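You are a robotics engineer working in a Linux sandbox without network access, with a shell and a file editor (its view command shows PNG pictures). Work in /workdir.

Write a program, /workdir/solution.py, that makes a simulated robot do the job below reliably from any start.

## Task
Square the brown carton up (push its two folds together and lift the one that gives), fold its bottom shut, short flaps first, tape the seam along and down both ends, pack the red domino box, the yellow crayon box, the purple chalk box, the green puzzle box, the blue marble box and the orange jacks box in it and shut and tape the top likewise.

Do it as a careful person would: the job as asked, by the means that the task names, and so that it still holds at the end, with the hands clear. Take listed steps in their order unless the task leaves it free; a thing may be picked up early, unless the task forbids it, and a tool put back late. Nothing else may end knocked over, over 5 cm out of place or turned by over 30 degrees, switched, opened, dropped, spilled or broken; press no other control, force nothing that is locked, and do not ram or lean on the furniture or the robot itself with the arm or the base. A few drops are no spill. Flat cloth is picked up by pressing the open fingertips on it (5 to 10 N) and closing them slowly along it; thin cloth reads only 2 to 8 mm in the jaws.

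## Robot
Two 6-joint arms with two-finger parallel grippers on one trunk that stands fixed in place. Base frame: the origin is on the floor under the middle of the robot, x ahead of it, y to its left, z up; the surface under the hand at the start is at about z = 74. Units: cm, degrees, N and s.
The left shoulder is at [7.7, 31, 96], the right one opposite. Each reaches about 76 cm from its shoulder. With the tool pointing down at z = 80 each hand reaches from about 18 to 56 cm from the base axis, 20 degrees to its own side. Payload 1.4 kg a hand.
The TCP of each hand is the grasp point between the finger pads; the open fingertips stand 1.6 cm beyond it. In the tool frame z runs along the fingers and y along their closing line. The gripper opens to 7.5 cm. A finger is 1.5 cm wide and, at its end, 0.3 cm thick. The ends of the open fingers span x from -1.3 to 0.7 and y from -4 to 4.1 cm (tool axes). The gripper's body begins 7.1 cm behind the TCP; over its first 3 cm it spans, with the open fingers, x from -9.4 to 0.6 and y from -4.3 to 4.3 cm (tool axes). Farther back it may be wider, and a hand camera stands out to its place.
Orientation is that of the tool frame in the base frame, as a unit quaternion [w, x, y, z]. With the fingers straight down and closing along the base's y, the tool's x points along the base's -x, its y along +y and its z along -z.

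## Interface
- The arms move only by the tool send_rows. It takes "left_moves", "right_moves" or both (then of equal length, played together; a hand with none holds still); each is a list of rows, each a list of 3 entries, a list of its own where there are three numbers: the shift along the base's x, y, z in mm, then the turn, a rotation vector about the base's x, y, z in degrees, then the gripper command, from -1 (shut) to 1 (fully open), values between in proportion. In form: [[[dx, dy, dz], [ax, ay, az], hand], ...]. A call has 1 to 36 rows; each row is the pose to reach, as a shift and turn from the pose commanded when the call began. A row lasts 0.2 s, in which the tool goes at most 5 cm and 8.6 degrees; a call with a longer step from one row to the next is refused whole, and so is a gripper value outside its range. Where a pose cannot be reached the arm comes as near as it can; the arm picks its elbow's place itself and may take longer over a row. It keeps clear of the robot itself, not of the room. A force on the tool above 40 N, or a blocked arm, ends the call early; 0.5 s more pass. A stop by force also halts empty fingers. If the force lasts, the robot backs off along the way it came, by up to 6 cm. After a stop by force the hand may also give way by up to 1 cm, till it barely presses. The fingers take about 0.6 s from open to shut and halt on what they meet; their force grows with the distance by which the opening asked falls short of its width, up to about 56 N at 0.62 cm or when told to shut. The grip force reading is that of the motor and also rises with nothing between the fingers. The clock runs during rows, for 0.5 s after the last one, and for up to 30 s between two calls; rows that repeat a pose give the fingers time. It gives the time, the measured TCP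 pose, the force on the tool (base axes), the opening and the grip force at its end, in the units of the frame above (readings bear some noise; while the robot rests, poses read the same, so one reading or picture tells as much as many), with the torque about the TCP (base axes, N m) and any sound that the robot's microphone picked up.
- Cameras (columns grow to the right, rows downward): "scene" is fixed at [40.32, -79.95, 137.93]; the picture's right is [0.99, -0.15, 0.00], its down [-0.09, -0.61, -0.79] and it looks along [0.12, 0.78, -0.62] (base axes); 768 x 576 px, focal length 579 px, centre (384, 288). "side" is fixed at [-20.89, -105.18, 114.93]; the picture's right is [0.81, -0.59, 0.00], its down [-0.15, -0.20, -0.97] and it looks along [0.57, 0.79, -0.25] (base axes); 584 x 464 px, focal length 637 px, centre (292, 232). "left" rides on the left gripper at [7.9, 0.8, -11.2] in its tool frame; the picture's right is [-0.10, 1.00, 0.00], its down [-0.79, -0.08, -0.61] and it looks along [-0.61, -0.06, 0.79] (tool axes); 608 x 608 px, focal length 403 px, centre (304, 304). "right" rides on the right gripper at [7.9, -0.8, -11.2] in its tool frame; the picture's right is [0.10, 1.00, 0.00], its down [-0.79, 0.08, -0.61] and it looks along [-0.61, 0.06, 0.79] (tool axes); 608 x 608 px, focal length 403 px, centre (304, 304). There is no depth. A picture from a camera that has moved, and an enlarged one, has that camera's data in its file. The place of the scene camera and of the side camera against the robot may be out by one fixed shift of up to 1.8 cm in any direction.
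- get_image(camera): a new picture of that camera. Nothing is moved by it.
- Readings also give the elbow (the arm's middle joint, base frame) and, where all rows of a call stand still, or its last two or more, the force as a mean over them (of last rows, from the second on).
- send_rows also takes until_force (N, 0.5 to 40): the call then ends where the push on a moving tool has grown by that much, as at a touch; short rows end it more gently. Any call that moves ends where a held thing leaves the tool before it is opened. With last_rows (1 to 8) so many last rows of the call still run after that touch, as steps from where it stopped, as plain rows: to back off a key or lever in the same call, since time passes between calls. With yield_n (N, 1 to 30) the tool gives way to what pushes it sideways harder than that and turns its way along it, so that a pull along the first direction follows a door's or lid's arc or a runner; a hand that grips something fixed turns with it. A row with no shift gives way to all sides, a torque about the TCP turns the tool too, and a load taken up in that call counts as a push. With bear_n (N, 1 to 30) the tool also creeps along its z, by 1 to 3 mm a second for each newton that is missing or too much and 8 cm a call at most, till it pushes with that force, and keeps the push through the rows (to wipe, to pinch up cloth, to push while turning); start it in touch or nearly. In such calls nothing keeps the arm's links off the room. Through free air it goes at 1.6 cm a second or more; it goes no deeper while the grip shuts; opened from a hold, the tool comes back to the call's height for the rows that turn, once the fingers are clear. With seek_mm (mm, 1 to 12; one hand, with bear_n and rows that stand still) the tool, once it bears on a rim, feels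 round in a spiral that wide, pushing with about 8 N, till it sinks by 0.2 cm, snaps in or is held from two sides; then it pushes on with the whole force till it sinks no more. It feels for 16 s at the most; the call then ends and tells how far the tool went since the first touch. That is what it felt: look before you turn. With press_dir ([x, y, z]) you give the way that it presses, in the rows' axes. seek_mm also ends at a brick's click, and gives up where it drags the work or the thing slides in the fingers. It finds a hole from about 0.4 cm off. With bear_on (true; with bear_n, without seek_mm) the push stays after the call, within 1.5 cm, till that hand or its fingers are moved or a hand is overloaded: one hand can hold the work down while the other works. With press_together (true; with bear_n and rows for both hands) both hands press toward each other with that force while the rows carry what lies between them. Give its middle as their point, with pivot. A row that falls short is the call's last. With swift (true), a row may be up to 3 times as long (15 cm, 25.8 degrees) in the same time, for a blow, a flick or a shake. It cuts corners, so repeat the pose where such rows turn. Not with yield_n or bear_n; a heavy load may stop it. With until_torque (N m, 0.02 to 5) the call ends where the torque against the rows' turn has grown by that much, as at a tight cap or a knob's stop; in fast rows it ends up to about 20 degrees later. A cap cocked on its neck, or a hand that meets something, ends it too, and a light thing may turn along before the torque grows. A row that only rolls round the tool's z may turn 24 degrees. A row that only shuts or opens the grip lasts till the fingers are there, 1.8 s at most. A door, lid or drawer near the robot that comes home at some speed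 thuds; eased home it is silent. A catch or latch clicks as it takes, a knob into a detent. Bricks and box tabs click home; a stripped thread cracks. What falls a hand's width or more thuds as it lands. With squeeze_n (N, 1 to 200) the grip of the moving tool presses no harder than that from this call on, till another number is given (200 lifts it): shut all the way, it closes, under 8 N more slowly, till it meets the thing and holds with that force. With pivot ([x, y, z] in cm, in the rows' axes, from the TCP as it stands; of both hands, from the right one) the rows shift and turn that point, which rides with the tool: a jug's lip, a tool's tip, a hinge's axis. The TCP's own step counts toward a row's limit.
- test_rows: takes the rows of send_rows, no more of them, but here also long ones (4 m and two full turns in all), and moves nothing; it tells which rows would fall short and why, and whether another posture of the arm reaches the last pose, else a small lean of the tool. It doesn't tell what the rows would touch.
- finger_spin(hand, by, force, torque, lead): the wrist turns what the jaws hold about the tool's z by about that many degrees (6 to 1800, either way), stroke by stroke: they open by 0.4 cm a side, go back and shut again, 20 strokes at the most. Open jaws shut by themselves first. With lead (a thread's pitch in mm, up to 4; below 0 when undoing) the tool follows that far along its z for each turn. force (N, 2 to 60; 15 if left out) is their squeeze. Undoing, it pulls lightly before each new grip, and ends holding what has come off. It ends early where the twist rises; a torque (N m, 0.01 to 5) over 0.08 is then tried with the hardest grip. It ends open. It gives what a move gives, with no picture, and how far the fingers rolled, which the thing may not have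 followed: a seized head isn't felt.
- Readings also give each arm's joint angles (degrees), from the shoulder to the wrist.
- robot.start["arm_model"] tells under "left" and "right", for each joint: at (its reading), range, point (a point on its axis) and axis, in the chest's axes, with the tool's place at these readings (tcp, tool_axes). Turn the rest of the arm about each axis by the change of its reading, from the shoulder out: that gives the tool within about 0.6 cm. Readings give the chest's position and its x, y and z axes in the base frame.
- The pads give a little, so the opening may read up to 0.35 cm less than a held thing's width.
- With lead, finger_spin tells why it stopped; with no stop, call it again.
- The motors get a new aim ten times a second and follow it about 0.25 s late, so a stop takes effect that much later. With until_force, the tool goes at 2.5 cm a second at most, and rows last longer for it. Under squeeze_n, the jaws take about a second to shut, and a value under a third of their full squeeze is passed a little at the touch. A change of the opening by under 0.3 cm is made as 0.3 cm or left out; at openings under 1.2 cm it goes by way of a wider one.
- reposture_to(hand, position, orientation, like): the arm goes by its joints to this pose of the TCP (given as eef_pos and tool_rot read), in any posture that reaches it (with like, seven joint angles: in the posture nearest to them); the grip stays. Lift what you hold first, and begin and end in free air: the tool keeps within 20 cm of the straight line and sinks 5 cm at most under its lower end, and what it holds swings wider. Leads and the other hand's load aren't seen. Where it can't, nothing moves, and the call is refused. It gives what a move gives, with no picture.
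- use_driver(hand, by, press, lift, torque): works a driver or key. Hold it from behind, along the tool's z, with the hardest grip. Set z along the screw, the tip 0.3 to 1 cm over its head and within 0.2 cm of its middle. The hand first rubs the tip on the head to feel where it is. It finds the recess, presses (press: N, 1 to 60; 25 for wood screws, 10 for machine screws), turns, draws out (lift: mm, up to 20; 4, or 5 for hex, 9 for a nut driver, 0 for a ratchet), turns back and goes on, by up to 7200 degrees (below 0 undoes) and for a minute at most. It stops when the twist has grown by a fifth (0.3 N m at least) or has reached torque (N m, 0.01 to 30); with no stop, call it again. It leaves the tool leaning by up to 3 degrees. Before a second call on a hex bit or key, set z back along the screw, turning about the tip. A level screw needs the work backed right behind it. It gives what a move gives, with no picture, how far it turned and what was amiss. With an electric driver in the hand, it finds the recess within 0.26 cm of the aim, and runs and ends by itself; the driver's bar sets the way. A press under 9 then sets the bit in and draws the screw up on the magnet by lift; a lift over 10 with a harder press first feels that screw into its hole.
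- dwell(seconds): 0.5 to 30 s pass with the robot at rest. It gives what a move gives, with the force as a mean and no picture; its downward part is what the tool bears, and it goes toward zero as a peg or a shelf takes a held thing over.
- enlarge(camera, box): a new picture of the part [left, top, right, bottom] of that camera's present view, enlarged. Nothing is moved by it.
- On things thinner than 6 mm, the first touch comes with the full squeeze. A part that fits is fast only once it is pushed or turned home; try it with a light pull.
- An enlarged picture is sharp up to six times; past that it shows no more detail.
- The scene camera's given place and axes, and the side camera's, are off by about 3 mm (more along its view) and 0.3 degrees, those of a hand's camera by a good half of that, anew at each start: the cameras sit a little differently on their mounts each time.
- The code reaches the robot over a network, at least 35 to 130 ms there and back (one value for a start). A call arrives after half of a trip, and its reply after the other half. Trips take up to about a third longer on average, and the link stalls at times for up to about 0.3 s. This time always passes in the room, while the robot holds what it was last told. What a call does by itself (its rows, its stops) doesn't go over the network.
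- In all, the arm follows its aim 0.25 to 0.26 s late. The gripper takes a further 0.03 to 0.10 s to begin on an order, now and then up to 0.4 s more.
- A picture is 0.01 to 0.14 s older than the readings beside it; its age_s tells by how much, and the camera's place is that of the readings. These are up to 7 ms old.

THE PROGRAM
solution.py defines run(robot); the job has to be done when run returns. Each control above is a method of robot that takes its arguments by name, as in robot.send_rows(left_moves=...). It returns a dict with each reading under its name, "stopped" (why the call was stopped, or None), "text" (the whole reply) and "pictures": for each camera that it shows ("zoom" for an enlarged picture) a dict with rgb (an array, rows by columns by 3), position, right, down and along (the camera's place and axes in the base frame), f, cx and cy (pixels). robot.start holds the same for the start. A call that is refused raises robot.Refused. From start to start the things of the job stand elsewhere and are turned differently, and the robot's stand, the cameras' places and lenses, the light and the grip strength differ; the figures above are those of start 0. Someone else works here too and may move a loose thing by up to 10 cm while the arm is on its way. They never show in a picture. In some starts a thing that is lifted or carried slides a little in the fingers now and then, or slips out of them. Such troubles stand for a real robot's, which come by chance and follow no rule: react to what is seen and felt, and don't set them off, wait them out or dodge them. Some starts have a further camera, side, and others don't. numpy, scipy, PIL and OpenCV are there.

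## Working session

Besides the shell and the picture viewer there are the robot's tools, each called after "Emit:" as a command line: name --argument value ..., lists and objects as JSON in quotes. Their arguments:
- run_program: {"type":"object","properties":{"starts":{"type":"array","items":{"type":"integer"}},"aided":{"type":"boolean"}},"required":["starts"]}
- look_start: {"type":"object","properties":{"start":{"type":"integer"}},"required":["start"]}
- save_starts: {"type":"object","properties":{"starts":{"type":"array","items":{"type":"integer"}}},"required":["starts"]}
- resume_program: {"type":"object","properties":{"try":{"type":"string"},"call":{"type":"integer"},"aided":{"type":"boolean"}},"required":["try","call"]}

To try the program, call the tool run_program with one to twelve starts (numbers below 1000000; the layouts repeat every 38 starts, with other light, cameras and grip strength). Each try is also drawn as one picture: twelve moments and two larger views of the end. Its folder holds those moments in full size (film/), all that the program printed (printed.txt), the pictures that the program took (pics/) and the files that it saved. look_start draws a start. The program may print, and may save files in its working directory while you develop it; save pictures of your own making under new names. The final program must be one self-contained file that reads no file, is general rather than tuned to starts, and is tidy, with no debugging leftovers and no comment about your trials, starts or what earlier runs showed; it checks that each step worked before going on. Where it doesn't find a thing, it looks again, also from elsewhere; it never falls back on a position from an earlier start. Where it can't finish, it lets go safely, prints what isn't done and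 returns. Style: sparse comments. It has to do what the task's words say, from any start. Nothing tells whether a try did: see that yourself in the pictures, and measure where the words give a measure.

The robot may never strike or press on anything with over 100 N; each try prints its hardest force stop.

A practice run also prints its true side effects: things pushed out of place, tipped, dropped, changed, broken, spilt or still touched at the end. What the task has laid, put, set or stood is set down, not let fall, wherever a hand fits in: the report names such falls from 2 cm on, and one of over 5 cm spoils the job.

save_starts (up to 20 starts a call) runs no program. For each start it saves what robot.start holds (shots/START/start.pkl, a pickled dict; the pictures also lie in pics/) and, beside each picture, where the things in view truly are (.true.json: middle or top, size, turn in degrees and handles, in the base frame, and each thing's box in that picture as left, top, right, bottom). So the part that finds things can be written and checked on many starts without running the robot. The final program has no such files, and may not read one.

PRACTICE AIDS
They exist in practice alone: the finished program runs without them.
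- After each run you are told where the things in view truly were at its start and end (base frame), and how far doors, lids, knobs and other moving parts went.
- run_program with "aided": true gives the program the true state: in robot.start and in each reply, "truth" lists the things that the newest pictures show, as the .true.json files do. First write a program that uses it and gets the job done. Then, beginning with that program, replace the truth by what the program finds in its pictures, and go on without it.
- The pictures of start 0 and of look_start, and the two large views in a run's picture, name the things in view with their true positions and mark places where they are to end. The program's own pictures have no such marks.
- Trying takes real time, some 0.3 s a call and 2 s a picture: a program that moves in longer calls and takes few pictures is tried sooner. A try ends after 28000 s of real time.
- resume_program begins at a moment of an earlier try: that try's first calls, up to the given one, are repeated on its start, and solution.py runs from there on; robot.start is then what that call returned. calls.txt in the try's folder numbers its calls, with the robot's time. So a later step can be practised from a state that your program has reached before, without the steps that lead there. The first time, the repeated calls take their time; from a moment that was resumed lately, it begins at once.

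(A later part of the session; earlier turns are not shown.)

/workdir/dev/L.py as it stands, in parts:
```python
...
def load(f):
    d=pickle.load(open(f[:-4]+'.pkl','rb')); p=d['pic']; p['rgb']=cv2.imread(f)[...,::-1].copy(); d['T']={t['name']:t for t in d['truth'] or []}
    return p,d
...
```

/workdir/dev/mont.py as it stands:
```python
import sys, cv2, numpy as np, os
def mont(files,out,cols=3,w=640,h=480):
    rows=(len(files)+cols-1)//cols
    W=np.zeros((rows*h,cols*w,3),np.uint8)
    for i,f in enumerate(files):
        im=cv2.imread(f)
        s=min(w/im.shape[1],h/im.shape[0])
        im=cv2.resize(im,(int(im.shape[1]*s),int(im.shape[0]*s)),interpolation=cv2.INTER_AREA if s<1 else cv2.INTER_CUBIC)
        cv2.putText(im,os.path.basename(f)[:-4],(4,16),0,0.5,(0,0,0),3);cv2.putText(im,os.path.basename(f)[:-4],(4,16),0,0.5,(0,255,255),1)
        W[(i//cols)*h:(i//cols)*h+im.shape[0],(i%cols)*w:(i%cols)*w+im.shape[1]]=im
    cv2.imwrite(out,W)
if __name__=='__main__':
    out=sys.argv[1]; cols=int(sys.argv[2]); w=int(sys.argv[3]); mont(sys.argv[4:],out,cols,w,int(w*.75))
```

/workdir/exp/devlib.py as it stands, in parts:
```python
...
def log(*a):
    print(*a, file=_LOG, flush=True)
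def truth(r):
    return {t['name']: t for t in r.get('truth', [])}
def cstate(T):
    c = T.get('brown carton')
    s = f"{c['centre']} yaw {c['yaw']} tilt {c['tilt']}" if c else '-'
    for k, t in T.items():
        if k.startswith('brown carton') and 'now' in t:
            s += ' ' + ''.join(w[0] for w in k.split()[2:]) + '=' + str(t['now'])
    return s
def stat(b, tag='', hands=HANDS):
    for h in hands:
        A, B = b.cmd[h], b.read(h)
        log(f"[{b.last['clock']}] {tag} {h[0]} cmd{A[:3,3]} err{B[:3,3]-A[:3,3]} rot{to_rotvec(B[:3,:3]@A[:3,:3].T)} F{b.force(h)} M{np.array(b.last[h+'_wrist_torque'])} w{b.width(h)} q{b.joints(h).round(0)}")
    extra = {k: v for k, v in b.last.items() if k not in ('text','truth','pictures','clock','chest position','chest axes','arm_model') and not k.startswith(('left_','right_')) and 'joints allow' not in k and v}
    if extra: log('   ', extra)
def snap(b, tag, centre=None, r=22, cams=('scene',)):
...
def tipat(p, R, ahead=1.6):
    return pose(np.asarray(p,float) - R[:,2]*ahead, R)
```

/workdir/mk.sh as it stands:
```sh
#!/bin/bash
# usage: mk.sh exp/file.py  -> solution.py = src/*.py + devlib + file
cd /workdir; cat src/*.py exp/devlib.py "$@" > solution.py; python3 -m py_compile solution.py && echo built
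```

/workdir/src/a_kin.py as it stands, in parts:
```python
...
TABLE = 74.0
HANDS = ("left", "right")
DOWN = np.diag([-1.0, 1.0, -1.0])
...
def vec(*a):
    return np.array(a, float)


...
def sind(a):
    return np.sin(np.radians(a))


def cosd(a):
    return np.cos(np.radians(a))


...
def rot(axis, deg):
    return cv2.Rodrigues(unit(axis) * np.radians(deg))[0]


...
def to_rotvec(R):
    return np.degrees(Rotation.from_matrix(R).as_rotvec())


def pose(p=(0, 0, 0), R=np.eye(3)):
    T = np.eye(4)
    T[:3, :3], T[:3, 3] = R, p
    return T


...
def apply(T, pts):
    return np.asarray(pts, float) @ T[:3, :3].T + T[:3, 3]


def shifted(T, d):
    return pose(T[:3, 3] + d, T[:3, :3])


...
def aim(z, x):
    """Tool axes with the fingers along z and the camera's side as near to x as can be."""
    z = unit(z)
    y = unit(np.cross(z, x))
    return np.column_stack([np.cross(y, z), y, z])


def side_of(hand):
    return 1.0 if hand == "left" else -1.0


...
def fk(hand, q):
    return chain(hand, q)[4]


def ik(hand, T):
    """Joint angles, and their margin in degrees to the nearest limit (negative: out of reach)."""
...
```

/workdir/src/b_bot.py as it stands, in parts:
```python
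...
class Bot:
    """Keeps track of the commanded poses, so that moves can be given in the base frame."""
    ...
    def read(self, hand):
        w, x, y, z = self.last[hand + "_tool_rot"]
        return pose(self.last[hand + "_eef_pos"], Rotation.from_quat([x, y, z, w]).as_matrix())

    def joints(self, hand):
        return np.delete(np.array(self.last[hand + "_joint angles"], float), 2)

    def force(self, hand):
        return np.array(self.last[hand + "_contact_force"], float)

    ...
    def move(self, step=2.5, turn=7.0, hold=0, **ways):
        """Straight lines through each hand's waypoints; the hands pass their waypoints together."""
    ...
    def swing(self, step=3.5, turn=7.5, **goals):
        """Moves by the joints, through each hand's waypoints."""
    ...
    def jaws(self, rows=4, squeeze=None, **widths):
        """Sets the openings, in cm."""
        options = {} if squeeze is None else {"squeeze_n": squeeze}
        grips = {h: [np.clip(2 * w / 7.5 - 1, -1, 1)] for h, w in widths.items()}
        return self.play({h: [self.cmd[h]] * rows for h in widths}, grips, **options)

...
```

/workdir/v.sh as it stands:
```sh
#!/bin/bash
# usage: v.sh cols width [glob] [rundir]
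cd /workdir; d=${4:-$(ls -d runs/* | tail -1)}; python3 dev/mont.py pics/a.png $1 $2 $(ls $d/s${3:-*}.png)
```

View /workdir/pics/a.png

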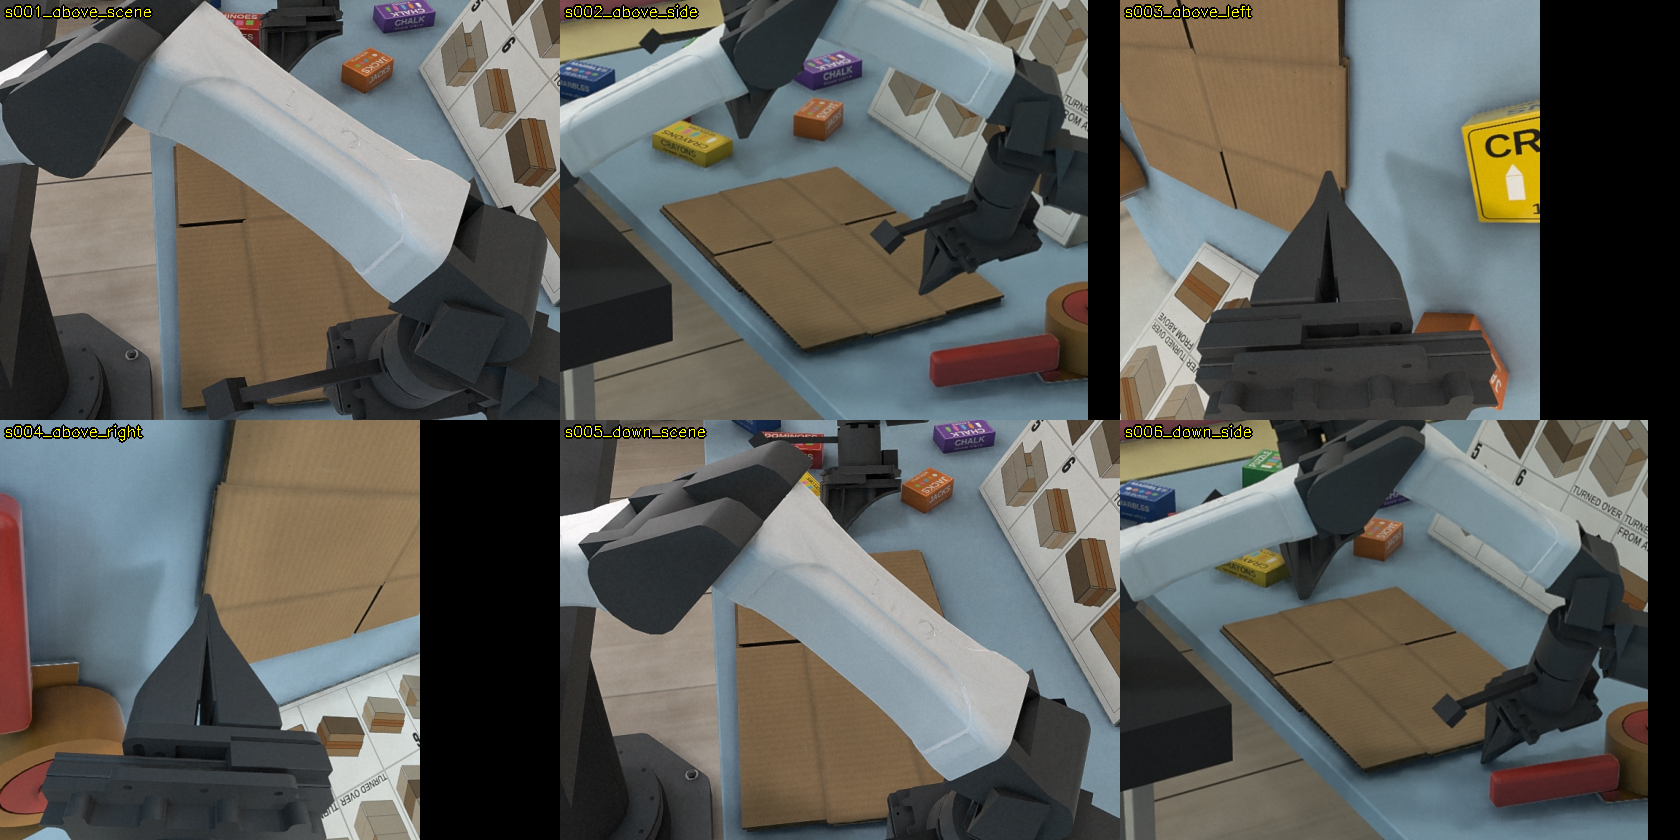

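```bash
cd /workdir; cat >> exp/devlib.py <<'E'
class Counter:
    def __init__(self, robot, n=0):
        self._r, self.n, self.start, self.Refused = robot, n, robot.start, robot.Refused
    def __getattr__(self, name):
        f = getattr(self._r, name)
        def g(**k):
            self.n += 1
            return f(**k)
        return g
def begin(robot, ck=None):
    if ck is None:
        return Bot(Counter(robot)), {}
    d = pickle.load(open('/workdir/runs/' + ck + '.ck', 'rb'))
    rob = Counter(robot, d['n']); rob.start = d['last']
    b = Bot(rob); b.__dict__.update(d['bot']); _N[0] = d['N']
    return b, d['state']
def checkpoint(b, name, **state):
    pickle.dump(dict(n=b.robot.n, last=b.last, N=_N[0], state=state, bot={k: v for k, v in b.__dict__.items() if k != 'robot'}), open(name + '.ck', 'wb'))
    log('CHECKPOINT', name, 'call', b.robot.n)
E
cat > exp/e2.py <<'E'
def run(robot):
    b,_=begin(robot); T=truth(robot.start); c=T['brown carton']
    C=pose((*c['centre'][:2],TABLE),rot(Z,c['yaw'])); u,v=C[:3,0],C[:3,1]
    P=lambda a,bb,z: apply(C,(a,bb,z))
    RL=aim(-Z*cosd(38)+u*sind(38), -v)
    RR=aim(-Z*cosd(25)-u*sind(25), -v)
    b.jaws(left=0,right=0)
    b.swing(left=tipat(P(-13,0,6),RL),right=tipat(P(28.5,0,6),RR))
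    b.move(left=tipat(P(-13,0,-1.2),RL),right=tipat(P(28.5,0,-1.0),RR),step=1); stat(b,'down')
    b.move(left=tipat(P(-10.5,0,-1.0),RL),right=tipat(P(25.5,0,-.6),RR),step=.5); stat(b,'in')
    snap(b,'in',P(7,0,5),cams=('side',))
    b.move(right=tipat(P(24,0,-.3),RR),step=.5); stat(b,'in2')
    snap(b,'in2',P(7,0,5),cams=('side',))
    for th in (8,15,25,40,55,70,85,100,112):
        r=13.8 if th>20 else 14.3
        b.move(right=tipat(P(11+r*cosd(th)-(1.2 if th<30 else 0),0,r*sind(th)-.5),RR),step=.7); stat(b,f'th{th}')
        snap(b,f'th{th}',P(7,0,5),cams=('side',))
    checkpoint(b,'over',C=C)
    b.move(right=shifted(b.cmd['right'],u*10+Z*2),step=1); stat(b,'back')
    snap(b,'back',P(7,0,5),cams=('side',))
    b.move(left=shifted(b.cmd['left'],-u*2+Z*6),step=1); stat(b,'back')
    robot.dwell(seconds=5)
    snap(b,'back',P(7,0,5),cams=('side',))
E
./mk.sh exp/e2.py
```

```text
built
```

Emit:
run_program --starts '[8]' --aided true

```text
start 8: the program ran to its end; ended at 39 s after 31 calls; force stops 0; side effects: post carton is still touched; post carton right is still touched; post carton left is still touched; picture: runs/009_start8/film.png
truly, at the start (base frame, cm): brown carton middle [43.2, -19.4, 74.2], turned -92.0 degrees; red domino box middle [41.5, 15.8, 75.7], turned -13.0 degrees; brown carton inside top [39.2, -19.3, 81.8], turned -92.0 degrees; yellow crayon box middle [42.1, 4.5, 75.1], turned 111.0 degrees; purple chalk box middle [69.0, 16.5, 75.3], turned -173.0 degrees; green puzzle box middle [57.2, 28.9, 75.8], turned 40.0 degrees; blue marble box middle [37.2, 27.4, 75.8], turned -57.0 degrees; orange jacks box middle [59.5, 2.6, 75.5], turned -144.0 degrees; brown carton left bottom flap middle [35.3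, -15.7, 74.8], turned to 0.0 degrees (shut 90.0, open 0.0); brown carton front bottom flap middle [34.8, -19.1, 74.2], turned to 0.0 degrees (shut 90.0, open 0.0); brown carton left wall middle [43.3, -15.9, 74.8], turned to 2.0 degrees (shut 90.0, open 0.0); brown carton back bottom flap middle [34.3, -34.1, 75.1], turned to 0.0 degrees (shut 90.0, open 0.0); brown carton back wall middle [42.7, -34.4, 75.1], turned to 178.0 degrees (shut 90.0, open 0.0); brown carton left top flap middle [51.3, -16.2, 74.8], turned to 0.0 degrees (shut 90.0, open 0.0); brown carton front top flap middle [51.6, -19.7, 74.2], turned to 0.0 degrees (shut 90.0, open 0.0); brown carton right bottom flap middle [34.6, -37.7, 74.4], turned to -0.0 degrees (shut 90.0, open 0.0)
truly, at the end (base frame, cm): red domino box middle [41.5, 15.8, 75.7], turned -13.0 degrees; brown carton inside top [39.0, -11.5, 86.4], turned -90.0 degrees; yellow crayon box middle [42.1, 4.5, 75.1], turned 111.0 degrees; purple chalk box middle [69.0, 16.5, 75.3], turned -173.0 degrees; green puzzle box middle [57.2, 28.9, 75.8], turned 40.0 degrees; blue marble box middle [37.2, 27.4, 75.8], turned -57.0 degrees; orange jacks box middle [59.5, 2.6, 75.5], turned -144.0 degrees; brown carton left wall middle [42.7, -10.7, 78.5], turned to 2.0 degrees (shut 90.0, open 0.0); brown carton right wall middle [42.8, -31.5, 86.0], turned to 2.0 degrees (shut 90.0, open 0.0); brown carton left top flap middle [50.7, -10.8, 78.3], turned to 0.0 degrees (shut 90.0, open 0.0); brown carton right top flap middle [50.8, -31.5, 85.8], turned to -0.0 degrees (shut 90.0, open 0.0); brown carton left bottom flap middle [34.7, -10.7, 78.7], turned to 0.0 degrees (shut 90.0, open 0.0); brown carton back wall middle [42.8, -27.9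, 85.3], turned to 178.0 degrees (shut 90.0, open 0.0); brown carton right bottom flap middle [34.9, -31.4, 86.2], turned to -0.0 degrees (shut 90.0, open 0.0); brown carton back top flap middle [51.2, -27.9, 85.1], turned to 0.0 degrees (shut 90.0, open 0.0); brown carton front bottom flap middle [34.3, -14.2, 79.3], turned to 0.3 degrees (shut 90.0, open 0.0)
truly, parts that move: brown carton left bottom flap turns from 90 (shut) to 0 (open) degrees: 0 at the start, 0 to 0 on the way, 0 at the end; brown carton front bottom flap turns from 90 (shut) to 0 (open) degrees: 0 at the start, 0 to 0.3 on the way, 0.3 at the end; brown carton left wall turns from 90 (shut) to 0 (open) degrees: 2 at the start, 2 to 2 on the way, 2 at the end; brown carton back bottom flap turns from 90 (shut) to 0 (open) degrees: 0 at the start, 0 to 0 on the way, 0 at the end; brown carton back wall turns from 90 (shut) to 0 (open) degrees: 178 at the start, 178 to 178 on the way, 178 at the end; brown carton left top flap turns from 90 (shut) to 0 (open) degrees: 0 at the start, 0 to 0 on the way, 0 at the end; brown carton front top flap turns from 90 (shut) to 0 (open) degrees: 0 at the start, 0 to 0.1 on the way, 0.1 at the end; brown carton right bottom flap turns from 90 (shut) to 0 (open) degrees: -0 at the start, -0 to -0 on the way, -0 at the end
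```

```bash
cd /workdir; d=$(ls -d runs/* | tail -1); cut -c1-135 $d/log.txt; ./v.sh 5 400
```

```text
[8.7] down l cmd[43.69 -5.42 74.06] err[ 0.23 -0.05  1.76] rot[-0.08 -0.74 -0.17] F[-2.6  2.9  4.5] M[0.11 0.02 0.02] w0.0 q[31. 61. 73
[8.7] down r cmd[ 42.18 -48.56  74.45] err[ 0.3 -0.4  1.2] rot[-1.32  0.05 -0.23] F[ 1.  -0.9  4.4] M[-0.02  0.08  0.  ] w0.0 q[-32.  6
[10.7] in l cmd[43.6  -7.92 74.26] err[0.55 1.18 1.61] rot[-0.06  0.49  0.62] F[-6.3  9.6  5.6] M[ 0.08  0.02 -0.08] w0.0 q[32. 63. 69.
[10.7] in r cmd[ 42.29 -45.56  74.85] err[ 0.24 -3.02  0.81] rot[-4.28 -1.71 -0.04] F[  3.  -10.2   5.4] M[0.04 0.01 0.05] w0.0 q[-31. 
  TRUE in [43.2, -19.4, 74.2] yaw -92.0 tilt 0 lw=2.0 rw=2.0 ltf=0.0 rtf=-0.0 lbf=0.0 rbf=-0.0 bw=178.0 ftf=0.0
[12.3] in2 l cmd[43.6  -7.92 74.26] err[0.59 0.95 1.62] rot[-0.28  0.24  0.58] F[-5.1  8.3  5.1] M[-0.01  0.02 -0.01] w0.0 q[32. 64. 69
[12.3] in2 r cmd[ 42.34 -44.06  75.15] err[ 0.49 -3.08  0.55] rot[-4.86 -1.52  0.23] F[ 3.2 -9.6  4.1] M[0.02 0.04 0.09] w0.0 q[-30.  6
  TRUE in2 [43.2, -19.4, 74.2] yaw -92.0 tilt 0 rw=2.0 lw=2.0 rtf=-0.0 ltf=0.0 rbf=-0.0 bw=178.0 lbf=0.0 btf=0.0
[13.6] th8 l cmd[43.6  -7.92 74.26] err[0.59 0.93 1.62] rot[-0.28  0.24  0.58] F[-6.7  7.7  5.3] M[ 0.02 -0.04 -0.02] w0.0 q[32. 64. 69
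[13.6] th8 r cmd[ 42.34 -44.02  76.94] err[ 0.13 -0.76 -1.02] rot[-1.46 -0.01  0.58] F[ 3.6 -3.1 -1.2] M[-0.05 -0.04  0.06] w0.0 q[-28.
  TRUE th8 [43.2, -18.1, 74.2] yaw -93.0 tilt 0 rw=2.0 lw=2.0 rtf=-0.0 ltf=0.0 bw=178.0 rbf=-0.0 lbf=0.0 btf=0.0
[15.0] th15 l cmd[43.6  -7.92 74.26] err[0.59 0.93 1.62] rot[-0.28  0.24  0.58] F[-5.5  8.2  6.2] M[-0.04 -0.04 -0.01] w0.0 q[32. 64. 6
[15.0] th15 r cmd[ 42.35 -43.67  78.65] err[ 0.1  -1.03 -1.32] rot[-1.46 -0.1   0.45] F[ 3.8 -6.  -2.5] M[-0.04 -0.07  0.02] w0.0 q[-28
  TRUE th15 [43.1, -18.0, 74.6] yaw -93.0 tilt 2 rw=2.0 lw=2.0 ltf=0.0 rtf=-0.0 bw=178.0 rbf=-0.0 lbf=0.0 btf=0.0
[16.6] th25 l cmd[43.6  -7.92 74.26] err[0.59 0.93 1.62] rot[-0.28  0.24  0.58] F[-5.7  8.5  6.3] M[-0.06 -0.07 -0.03] w0.0 q[32. 64. 6
[16.6] th25 r cmd[ 42.4  -42.37  80.78] err[ 0.54 -2.03 -1.32] rot[-2.88 -1.55  0.23] F[ 5.6 -7.3 -1. ] M[-0.01 -0.09  0.01] w0.0 q[-27
  TRUE th25 [43.3, -18.0, 75.2] yaw -92.0 tilt 5 rw=2.0 lw=2.0 ltf=0.0 rtf=-0.0 bw=178.0 rbf=-0.0 lbf=0.0 ftf=0.0
[18.3] th40 l cmd[43.6  -7.92 74.26] err[0.59 0.93 1.62] rot[-0.28  0.24  0.58] F[-5.   7.5  5.2] M[-0.05 -0.03 -0.08] w0.0 q[32. 64. 6
[18.3] th40 r cmd[ 42.42 -41.63  83.82] err[ 0.22 -2.29 -1.51] rot[-3.57 -1.43  0.26] F[ 0.  -5.2 -1.9] M[ 0.   -0.13  0.  ] w0.0 q[-26
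  TRUE th40 [43.2, -17.9, 76.1] yaw -93.0 tilt 10 lw=2.0 rw=2.0 ltf=0.0 rtf=-0.0 bw=178.0 rbf=-0.0 lbf=0.0 ftf=0.0
[20.3] th55 l cmd[43.6  -7.92 74.26] err[0.6  0.93 1.62] rot[-0.28  0.24  0.58] F[-5.2  7.9  6.1] M[-0.01 -0.08 -0.07] w0.0 q[32. 64. 6
[20.3] th55 r cmd[ 42.52 -38.98  86.25] err[ 1.14 -4.04 -0.95] rot[-6.87 -3.58  0.12] F[  5.4 -11.6   1.5] M[-0.01 -0.06 -0.02] w0.0 q[
  TRUE th55 [43.4, -17.7, 77.0] yaw -91.0 tilt 15 lw=2.0 rw=2.0 ltf=0.0 rtf=-0.0 bw=178.0 rbf=-0.0 lbf=0.0 ftf=0.0
[22.2] th70 l cmd[43.6  -7.92 74.26] err[0.6  0.94 1.62] rot[-0.17  0.21  0.48] F[-5.4  7.2  5.9] M[-0.03 -0.03 -0.1 ] w0.0 q[32. 64. 6
[22.2] th70 r cmd[ 42.63 -35.79  87.92] err[ 1.01 -6.31 -0.58] rot[-11.27  -4.09   0.1 ] F[  4.6 -15.2   3.8] M[-0.01  0.06  0.06] w0.0
  TRUE th70 [43.4, -17.5, 77.6] yaw -91.0 tilt 18 lw=2.0 rw=2.0 ltf=0.0 rtf=-0.0 bw=178.0 rbf=-0.0 lbf=0.0 ftf=0.0
[24.2] th85 l cmd[43.6  -7.92 74.26] err[0.6  0.95 1.61] rot[-0.17  0.13  0.26] F[-5.4  8.3  6.4] M[ 0.03 -0.09 -0.11] w0.0 q[32. 64. 6
[24.2] th85 r cmd[ 42.75 -32.27  88.7 ] err[ 2.13 -9.07 -0.17] rot[-16.71  -7.03  -0.11] F[  4.4 -19.9   6.1] M[-0.03  0.07  0.12] w0.0
  TRUE th85 [44.1, -17.4, 78.0] yaw -89.0 tilt 20 lw=2.0 rw=2.0 ltf=0.0 rtf=-0.0 bw=178.0 rbf=-0.0 lbf=0.0 ftf=0.0
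[26.1] th100 l cmd[43.6  -7.92 74.26] err[0.61 0.99 1.61] rot[-0.17 -0.01  0.19] F[-4.7  8.4  6.8] M[-0.01 -0.22 -0.04] w0.0 q[32. 64. 
[26.1] th100 r cmd[ 42.88 -28.67  88.54] err[  3.88 -11.95   0.59] rot[-22.46 -11.14  -1.54] F[  3.9 -25.    8.2] M[-0.09  0.09  0.12] 
  TRUE th100 [44.7, -17.3, 78.2] yaw -86.0 tilt 21 lw=2.0 rw=2.0 ltf=0.0 rtf=-0.0 bw=178.0 rbf=-0.0 lbf=0.0 ftf=0.0
[27.8] th112 l cmd[43.6  -7.92 74.26] err[0.62 1.06 1.61] rot[-0.06  0.31  0.44] F[-4.7  8.3  7.6] M[-0.07 -0.25  0.08] w0.0 q[32. 64. 
[27.8] th112 r cmd[ 42.97 -25.9   87.75] err[  6.24 -14.07   1.52] rot[-26.12 -16.66  -3.39] F[  5.2 -27.2   9. ] M[-0.18  0.05  0.1 ] 
  TRUE th112 [45.6, -17.2, 78.3] yaw -81.0 tilt 21 lw=2.0 rw=2.0 ltf=0.0 rtf=-0.0 rbf=-0.0 bw=178.0 lbf=0.0 ftf=0.0
CHECKPOINT over call 26
[30.8] back l cmd[43.6  -7.92 74.26] err[0.61 1.1  1.61] rot[-0.05  0.64  0.69] F[-4.7  8.5  6.6] M[-0.05 -0.08 -0.1 ] w0.0 q[32. 64. 6
[30.8] back r cmd[ 42.62 -35.9   89.75] err[ 1.47 -5.1   0.14] rot[-13.24  -4.79  -0.3 ] F[-4.7 -5.5  2.5] M[-0.29 -0.05 -0.12] w0.0 q[
  TRUE back [43.8, -17.0, 78.5] yaw -91.0 tilt 22 lw=2.0 rw=2.0 ltf=0.0 rtf=-0.0 lbf=0.0 bw=178.0 rbf=-0.0 ftf=0.0
[32.9] back l cmd[43.67 -5.92 80.26] err[-0.5   1.78 -3.32] rot[5.27 2.62 1.07] F[ 6.9  0.2 -5. ] M[-0.07 -0.01 -0.04] w0.0 q[31. 60. 7
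[32.9] back r cmd[ 42.62 -35.9   89.75] err[ 0.78 -2.89  0.3 ] rot[-6.75 -3.13  0.22] F[-2.5 -3.8  1.7] M[-0.18 -0.06  0.03] w0.0 q[-19
  TRUE back [42.7, -14.3, 79.1] yaw -90.0 tilt 21 lw=2.0 rw=2.0 ltf=0.0 rtf=-0.0 lbf=0.0 bw=178.0 rbf=-0.0 ftf=0.1
```

View /workdir/pics/a.png

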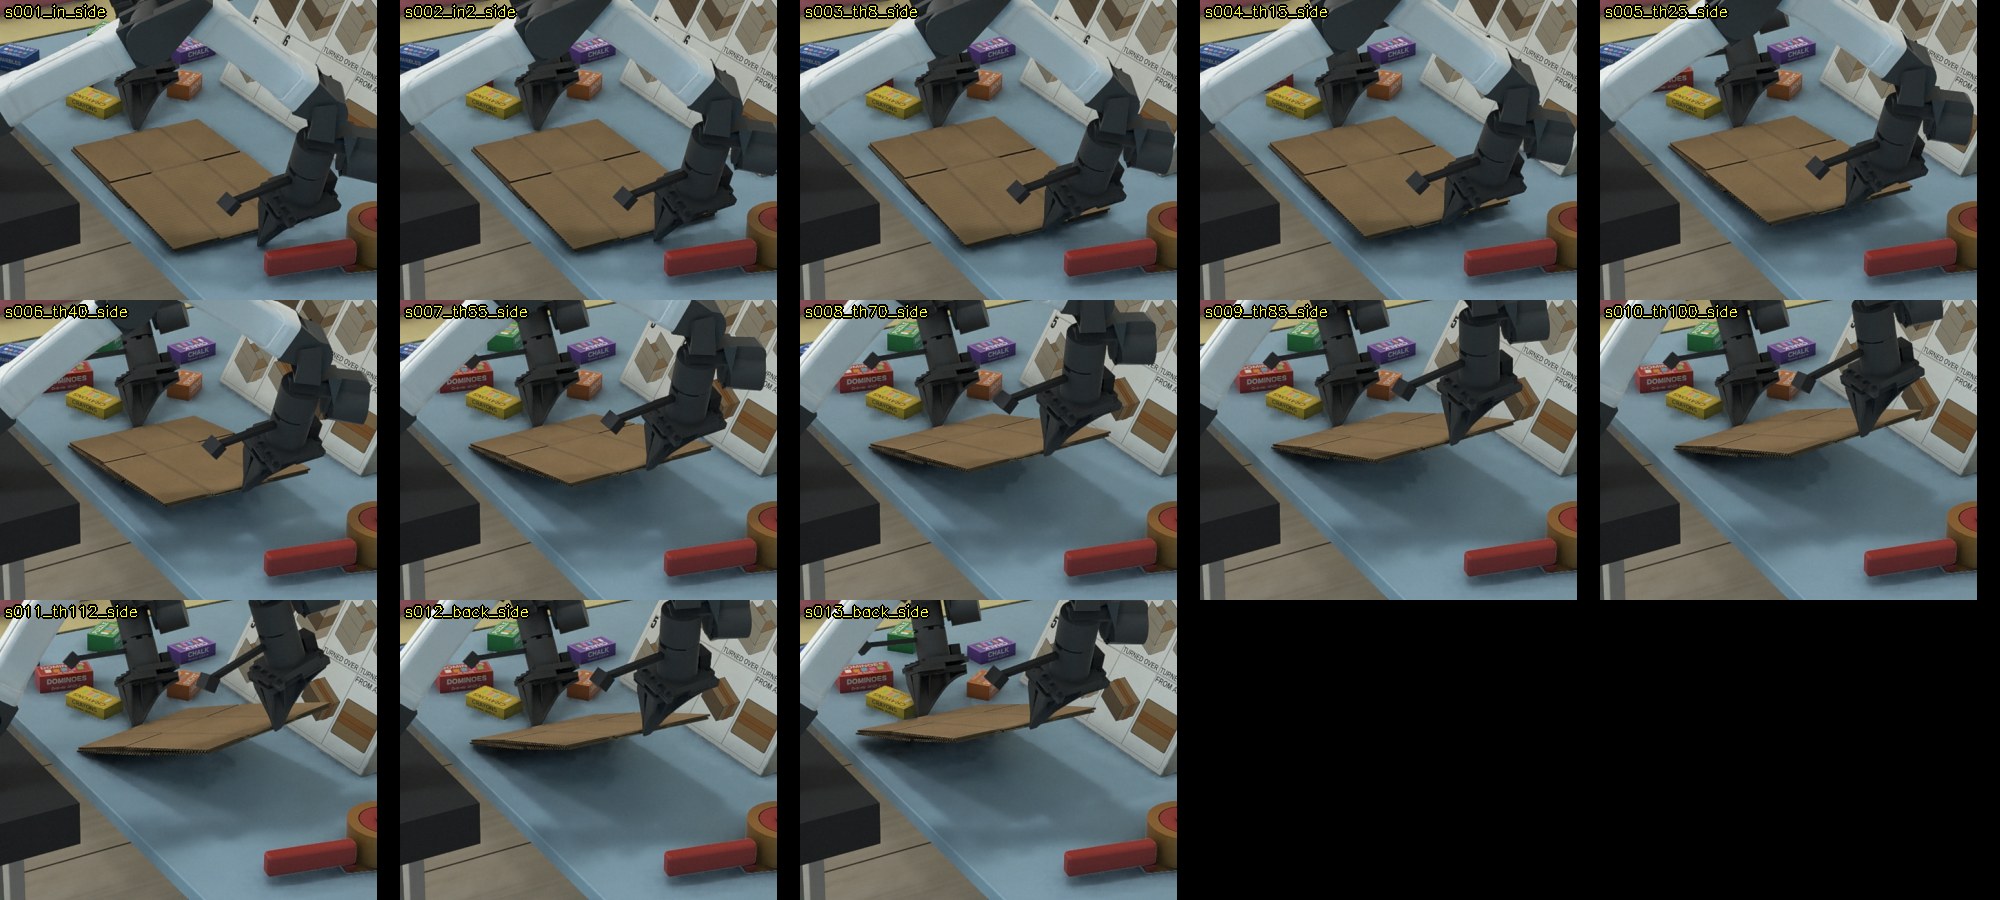

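```bash
cd /workdir; cat >> exp/devlib.py <<'E'
def peek(b, tag=''):
    T = truth(b.robot.get_image(camera='side')); log('  TRUE', tag, cstate(T)); return T
def brief(b, tag, hands=HANDS):
    log(f"[{b.last['clock']}] {tag} " + ' | '.join(f"{h[0]} {b.read(h)[:3,3].round(1)} e{(b.read(h)[:3,3]-b.cmd[h][:3,3]).round(1)} r{to_rotvec(b.read(h)[:3,:3]@b.cmd[h][:3,:3].T).round(0)} F{b.force(h).round(0)}" for h in hands), b.last['stopped'] or '')
E
cat > exp/e2.py <<'E'
def run(robot):
    b,_=begin(robot); T=truth(robot.start); c=T['brown carton']
    C=pose((*c['centre'][:2],TABLE),rot(Z,c['yaw'])); u,v=C[:3,0],C[:3,1]
    P=lambda a,bb,z: apply(C,(a,bb,z))
    RL=aim(-Z*cosd(38)+u*sind(38), -v)
    b.jaws(left=0,right=0)
    b.swing(left=tipat(P(-12,0,6),RL),right=tipat(P(28.5,0,6),aim(-Z,-v)))
    b.move(left=tipat(P(-12,0,-1.2),RL),step=1)
    for lam,g in ((0,0),(-15,0),(-28,0),(40,0.8),(40,1.2)):
        RR=aim(-Z*cosd(lam)-u*sind(lam), -v)
        b.move(right=tipat(P(28,0,4),RR)); b.jaws(right=g)
        b.move(right=tipat(P(28,0,-1+g/2*sind(lam)),RR),step=1); brief(b,f'down {lam} {g}',['right'])
        z0=b.read('right')[2,3]
        for k in range(6):
            b.move(right=shifted(b.cmd['right'],Z*.4))
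            if b.read('right')[2,3]>z0+.08: break
        brief(b,'hover',['right'])
        b.move(right=shifted(b.cmd['right'],-u*6),step=.7); brief(b,'push'); peek(b)
        for k in range(3):
            b.move(right=shifted(b.cmd['right'],-u*2+Z*1),step=.7); brief(b,'push',['right']); T=peek(b)
        snap(b,f'l{lam}',P(20,0,5),r=14,cams=('side',))
        if max(t['now'] for k,t in T.items() if k.endswith(('left wall','right wall')))>5: break
        b.move(right=[shifted(b.cmd['right'],u*5-Z*2),shifted(b.cmd['right'],u*13-Z*2)],step=1)
        T=peek(b); c=T.get('brown carton',c)
        C=pose((*c['centre'][:2],TABLE),rot(Z,c['yaw'])); u,v=C[:3,0],C[:3,1]
    checkpoint(b,'open',C=C)
E
./mk.sh exp/e2.py
```

```text
built
```

Emit:
run_program --starts '[8]' --aided true

```text
start 8: the program ran to its end; ended at 41 s after 38 calls; force stops 0; side effects: post carton is still touched; post carton back is still touched; picture: runs/010_start8/film.png
truly, at the start (base frame, cm): brown carton middle [43.2, -19.4, 74.2], turned -92.0 degrees; red domino box middle [41.5, 15.8, 75.7], turned -13.0 degrees; brown carton inside top [39.2, -19.3, 81.8], turned -92.0 degrees; yellow crayon box middle [42.1, 4.5, 75.1], turned 111.0 degrees; purple chalk box middle [69.0, 16.5, 75.3], turned -173.0 degrees; green puzzle box middle [57.2, 28.9, 75.8], turned 40.0 degrees; blue marble box middle [37.2, 27.4, 75.8], turned -57.0 degrees; orange jacks box middle [59.5, 2.6, 75.5], turned -144.0 degrees; brown carton left bottom flap middle [35.3, -15.7, 74.8], turned to 0.0 degrees (shut 90.0, open 0.0); brown carton front bottom flap middle [34.8, -19.1, 74.2], turned to 0.0 degrees (shut 90.0, open 0.0); brown carton left wall middle [43.3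, -15.9, 74.8], turned to 2.0 degrees (shut 90.0, open 0.0); brown carton back bottom flap middle [34.3, -34.1, 75.1], turned to 0.0 degrees (shut 90.0, open 0.0); brown carton back wall middle [42.7, -34.4, 75.1], turned to 178.0 degrees (shut 90.0, open 0.0); brown carton left top flap middle [51.3, -16.2, 74.8], turned to 0.0 degrees (shut 90.0, open 0.0); brown carton front top flap middle [51.6, -19.7, 74.2], turned to 0.0 degrees (shut 90.0, open 0.0); brown carton right bottom flap middle [34.6, -37.7, 74.4], turned to -0.0 degrees (shut 90.0, open 0.0)
truly, at the end (base frame, cm): red domino box middle [41.5, 15.8, 75.7], turned -13.0 degrees; brown carton inside top [39.1, -13.9, 81.8], turned -93.0 degrees; yellow crayon box middle [42.1, 4.5, 75.1], turned 111.0 degrees; purple chalk box middle [69.0, 16.5, 75.3], turned -173.0 degrees; green puzzle box middle [57.2, 28.9, 75.8], turned 40.0 degrees; blue marble box middle [37.2, 27.4, 75.8], turned -57.0 degrees; orange jacks box middle [59.5, 2.6, 75.5], turned -144.0 degrees; brown carton right wall middle [42.2, -32.1, 76.9], turned to 21.3 degrees (shut 90.0, open 0.0); brown carton left wall middle [43.2, -10.0, 77.3], turned to 21.3 degrees (shut 90.0, open 0.0); brown carton left top flap middle [51.2, -10.3, 77.3], turned to 0.0 degrees (shut 90.0, open 0.0); brown carton right top flap middle [50.2, -32.5, 76.9], turned to -0.1 degrees (shut 90.0, open 0.0); brown carton back wall middle [42.4, -28.0, 80.0], turned to 158.7 degrees (shut 90.0, open 0.0); brown carton right bottom flap middle [34.2, -31.7, 76.9], turned to -0.1 degrees (shut 90.0, open 0.0); brown carton left bottom flap middle [35.2, -9.6, 77.3], turned to 0.0 degrees (shut 90.0, open 0.0); brown carton back top flap middle [50.8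, -28.4, 80.0], turned to 0.1 degrees (shut 90.0, open 0.0); brown carton back bottom flap middle [34.0, -27.6, 80.0], turned to 0.1 degrees (shut 90.0, open 0.0)
truly, parts that move: brown carton left bottom flap turns from 90 (shut) to 0 (open) degrees: 0 at the start, 0 to 0 on the way, 0 at the end; brown carton front bottom flap turns from 90 (shut) to 0 (open) degrees: 0 at the start, 0 to 0 on the way, -0 at the end; brown carton left wall turns from 90 (shut) to 0 (open) degrees: 2 at the start, 2 to 21.3 on the way, 21.3 at the end; brown carton back bottom flap turns from 90 (shut) to 0 (open) degrees: 0 at the start, 0 to 0.1 on the way, 0.1 at the end; brown carton back wall turns from 90 (shut) to 0 (open) degrees: 178 at the start, 158.7 to 178 on the way, 158.7 at the end; brown carton left top flap turns from 90 (shut) to 0 (open) degrees: 0 at the start, 0 to 0 on the way, 0 at the end; brown carton front top flap turns from 90 (shut) to 0 (open) degrees: 0 at the start, 0 to 0 on the way, 0 at the end; brown carton right bottom flap turns from 90 (shut) to 0 (open) degrees: -0 at the start, -0.1 to -0 on the way, -0.1 at the end
```

```bash
cd /workdir; d=$(ls -d runs/* | tail -1); cut -c1-175 $d/log.txt | sed 's/ [lrfb][tb]f=[-0-9.]*//g'; ./v.sh 5 400
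```

```text
[12.6] down 0 0 r [ 42.5 -47.7  75.6] e[ 0.3 -0.3  1. ] r[-0. -0. -0.] F[ 0. -1.  2.] 
[15.9] hover r [ 42.4 -47.6  75.7] e[ 0.2 -0.3 -0.5] r[-0. -0. -0.] F[ 2. -0. -1.] 
[18.3] push l [43.8 -6.5 75.8] e[ 0.2 -0.1  1.8] r[-1. -0. -0.] F[-3.  2.  5.] | r [ 42.4 -43.9  75.6] e[ 0.  -2.5 -0.5] r[-4.  0.  0.] F[ 4. -8. -2.] 
  TRUE  [42.9, -17.8, 74.2] yaw -91.0 tilt 0 rw=2.0 lw=2.0 bw=178.0
[19.9] push r [ 42.8 -43.4  76.8] e[ 0.3 -4.  -0.4] r[-7. -0.  0.] F[  4. -10.  -2.] 
  TRUE  [43.1, -17.4, 74.5] yaw -90.0 tilt 2 rw=2.0 lw=2.0 bw=178.0
[21.4] push r [ 43.5 -42.9  78.2] e[ 0.9 -5.5 -0. ] r[-9. -2.  0.] F[  4. -13.  -1.] 
  TRUE  [43.6, -17.2, 74.9] yaw -90.0 tilt 4 rw=2.0 lw=2.0 bw=178.0
[22.9] push r [ 43.9 -42.2  79.4] e[ 1.2 -6.8  0.2] r[-12.  -2.   0.] F[  4. -15.   0.] 
  TRUE  [43.9, -16.7, 75.3] yaw -90.0 tilt 6 rw=2.0 lw=2.0 bw=178.0
  TRUE l0 [43.9, -16.6, 75.3] yaw -90.0 tilt 6 rw=2.0 lw=2.0 bw=178.0
  TRUE  [43.8, -15.8, 74.2] yaw -92.0 tilt 0 lw=2.0 rw=2.0
[31.0] down -15 0 r [ 43.3 -43.4  75.5] e[ 0.4 -0.   1. ] r[ 1. -1.  1.] F[-1.  0.  3.] 
[34.2] hover r [ 43.2 -43.4  75.6] e[ 0.3  0.  -0.5] r[ 1. -0.  1.] F[ 4. -0. -1.] 
[36.7] push l [44.8 -4.8 75.8] e[1.1 1.6 1.7] r[-0.  1.  2.] F[0. 9. 9.] | r [ 43.1 -41.6  76.3] e[ 0.  -4.2  0.1] r[-7.  0. -1.] F[  4. -11.  -1.] 
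  TRUE  [43.4, -15.8, 74.4] yaw -92.0 tilt 1 rw=2.0 lw=2.0 bw=178.0
[38.2] push r [ 43.  -40.8  77.2] e[-0.1 -5.5  0.1] r[-9.  1. -1.] F[  1. -13.  -2.] 
  TRUE  [43.3, -15.2, 74.7] yaw -92.0 tilt 2 rw=2.0 lw=2.0 bw=178.0
[39.7] push r [ 42.6 -39.8  78.7] e[-0.6 -6.4  0.6] r[-12.   1.  -1.] F[ -1. -16.  -1.] 
  TRUE  [43.1, -14.6, 74.2] yaw -92.0 tilt 0 rw=14.1 lw=14.1 bw=165.9
[41.2] push r [ 42.5 -38.6  80.4] e[-0.8 -7.3  1.3] r[-14.   2.  -1.] F[ -2. -17.   1.] 
  TRUE  [43.0, -14.1, 74.2] yaw -93.0 tilt 0 rw=21.3 lw=21.3 bw=158.7
  TRUE l-15 [43.0, -14.1, 74.2] yaw -93.0 tilt 0 rw=21.3 lw=21.3 bw=158.7
CHECKPOINT open call 38
```

View /workdir/pics/a.png

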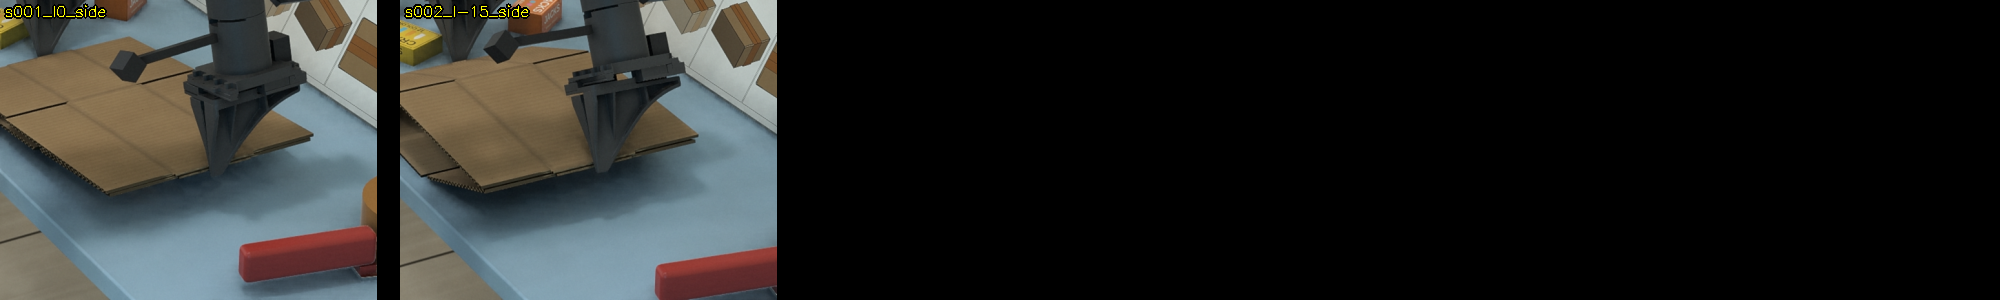

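```bash
cd /workdir; cat > exp/e3.py <<'E'
def run(robot):
    b,_=begin(robot); T=truth(robot.start); c=T['brown carton']
    C=pose((*c['centre'][:2],TABLE),rot(Z,c['yaw'])); mid=apply(C,(7,0,1))
    rng=np.random.default_rng(int(abs(c['centre'][0]*10)))
    park={h:pose((22,44*side_of(h),100),rot(Z,30*side_of(h))@DOWN) for h in HANDS}
    b.swing(**park); b.jaws(left=0,right=0)
    data=[]
    for h in HANDS:
        n=0
        while n<22:
            q=ik(h,b.cmd[h])[0]+rng.normal(0,1,6)*[8,12,14,20,16,30]*(1 if rng.random()<.75 else .15)
            if n==0: q=rng.uniform([-20,10,40,0,50,-90],[60,70,120,85,130,90])
            P=fk(h,q)
            if ik(h,P)[1]<6 or not 84<P[2,3]<104 or P[0,3]>52 or P[0,3]<24 or P[1,3]*side_of(h)>30 or P[1,3]*side_of(h)<-25: continue
            cam=apply(P,(7.9,0,-11.2)); d=P[:3,:3].T@(mid-cam)
            if cam[2]<84 or apply(P,(-9.4,0,-7))[2]<84: continue
            al=d@vec(-.61,0,.79); dn=d@vec(-.79,0,-.61)
            if al<15 or not -.55<dn/al<-.05 or abs(d[1]/al)>.45: continue
            q0=b.joints(h); qc0=ik(h,b.cmd[h])[0]
            why=b.swing(**{h:P}); n+=1
            r1=dict(b.last); 
            if n%4==0: b.last=b.robot.dwell(seconds=2)
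            data.append(dict(h=h,qc0=qc0,q0=q0,qc=ik(h,b.cmd[h])[0],q1=np.delete(r1[h+'_joint angles'],2),q=b.joints(h),T=b.read(h),F=b.force(h),M=np.array(b.last[h+'_wrist_torque']),why=why))
            snap(b,f'{n}',cams=(h,))
        b.swing(**{h:park[h]})
    pickle.dump((data,c),open('data.pkl','wb'))
E
./mk.sh exp/e3.py
```

```text
built
```

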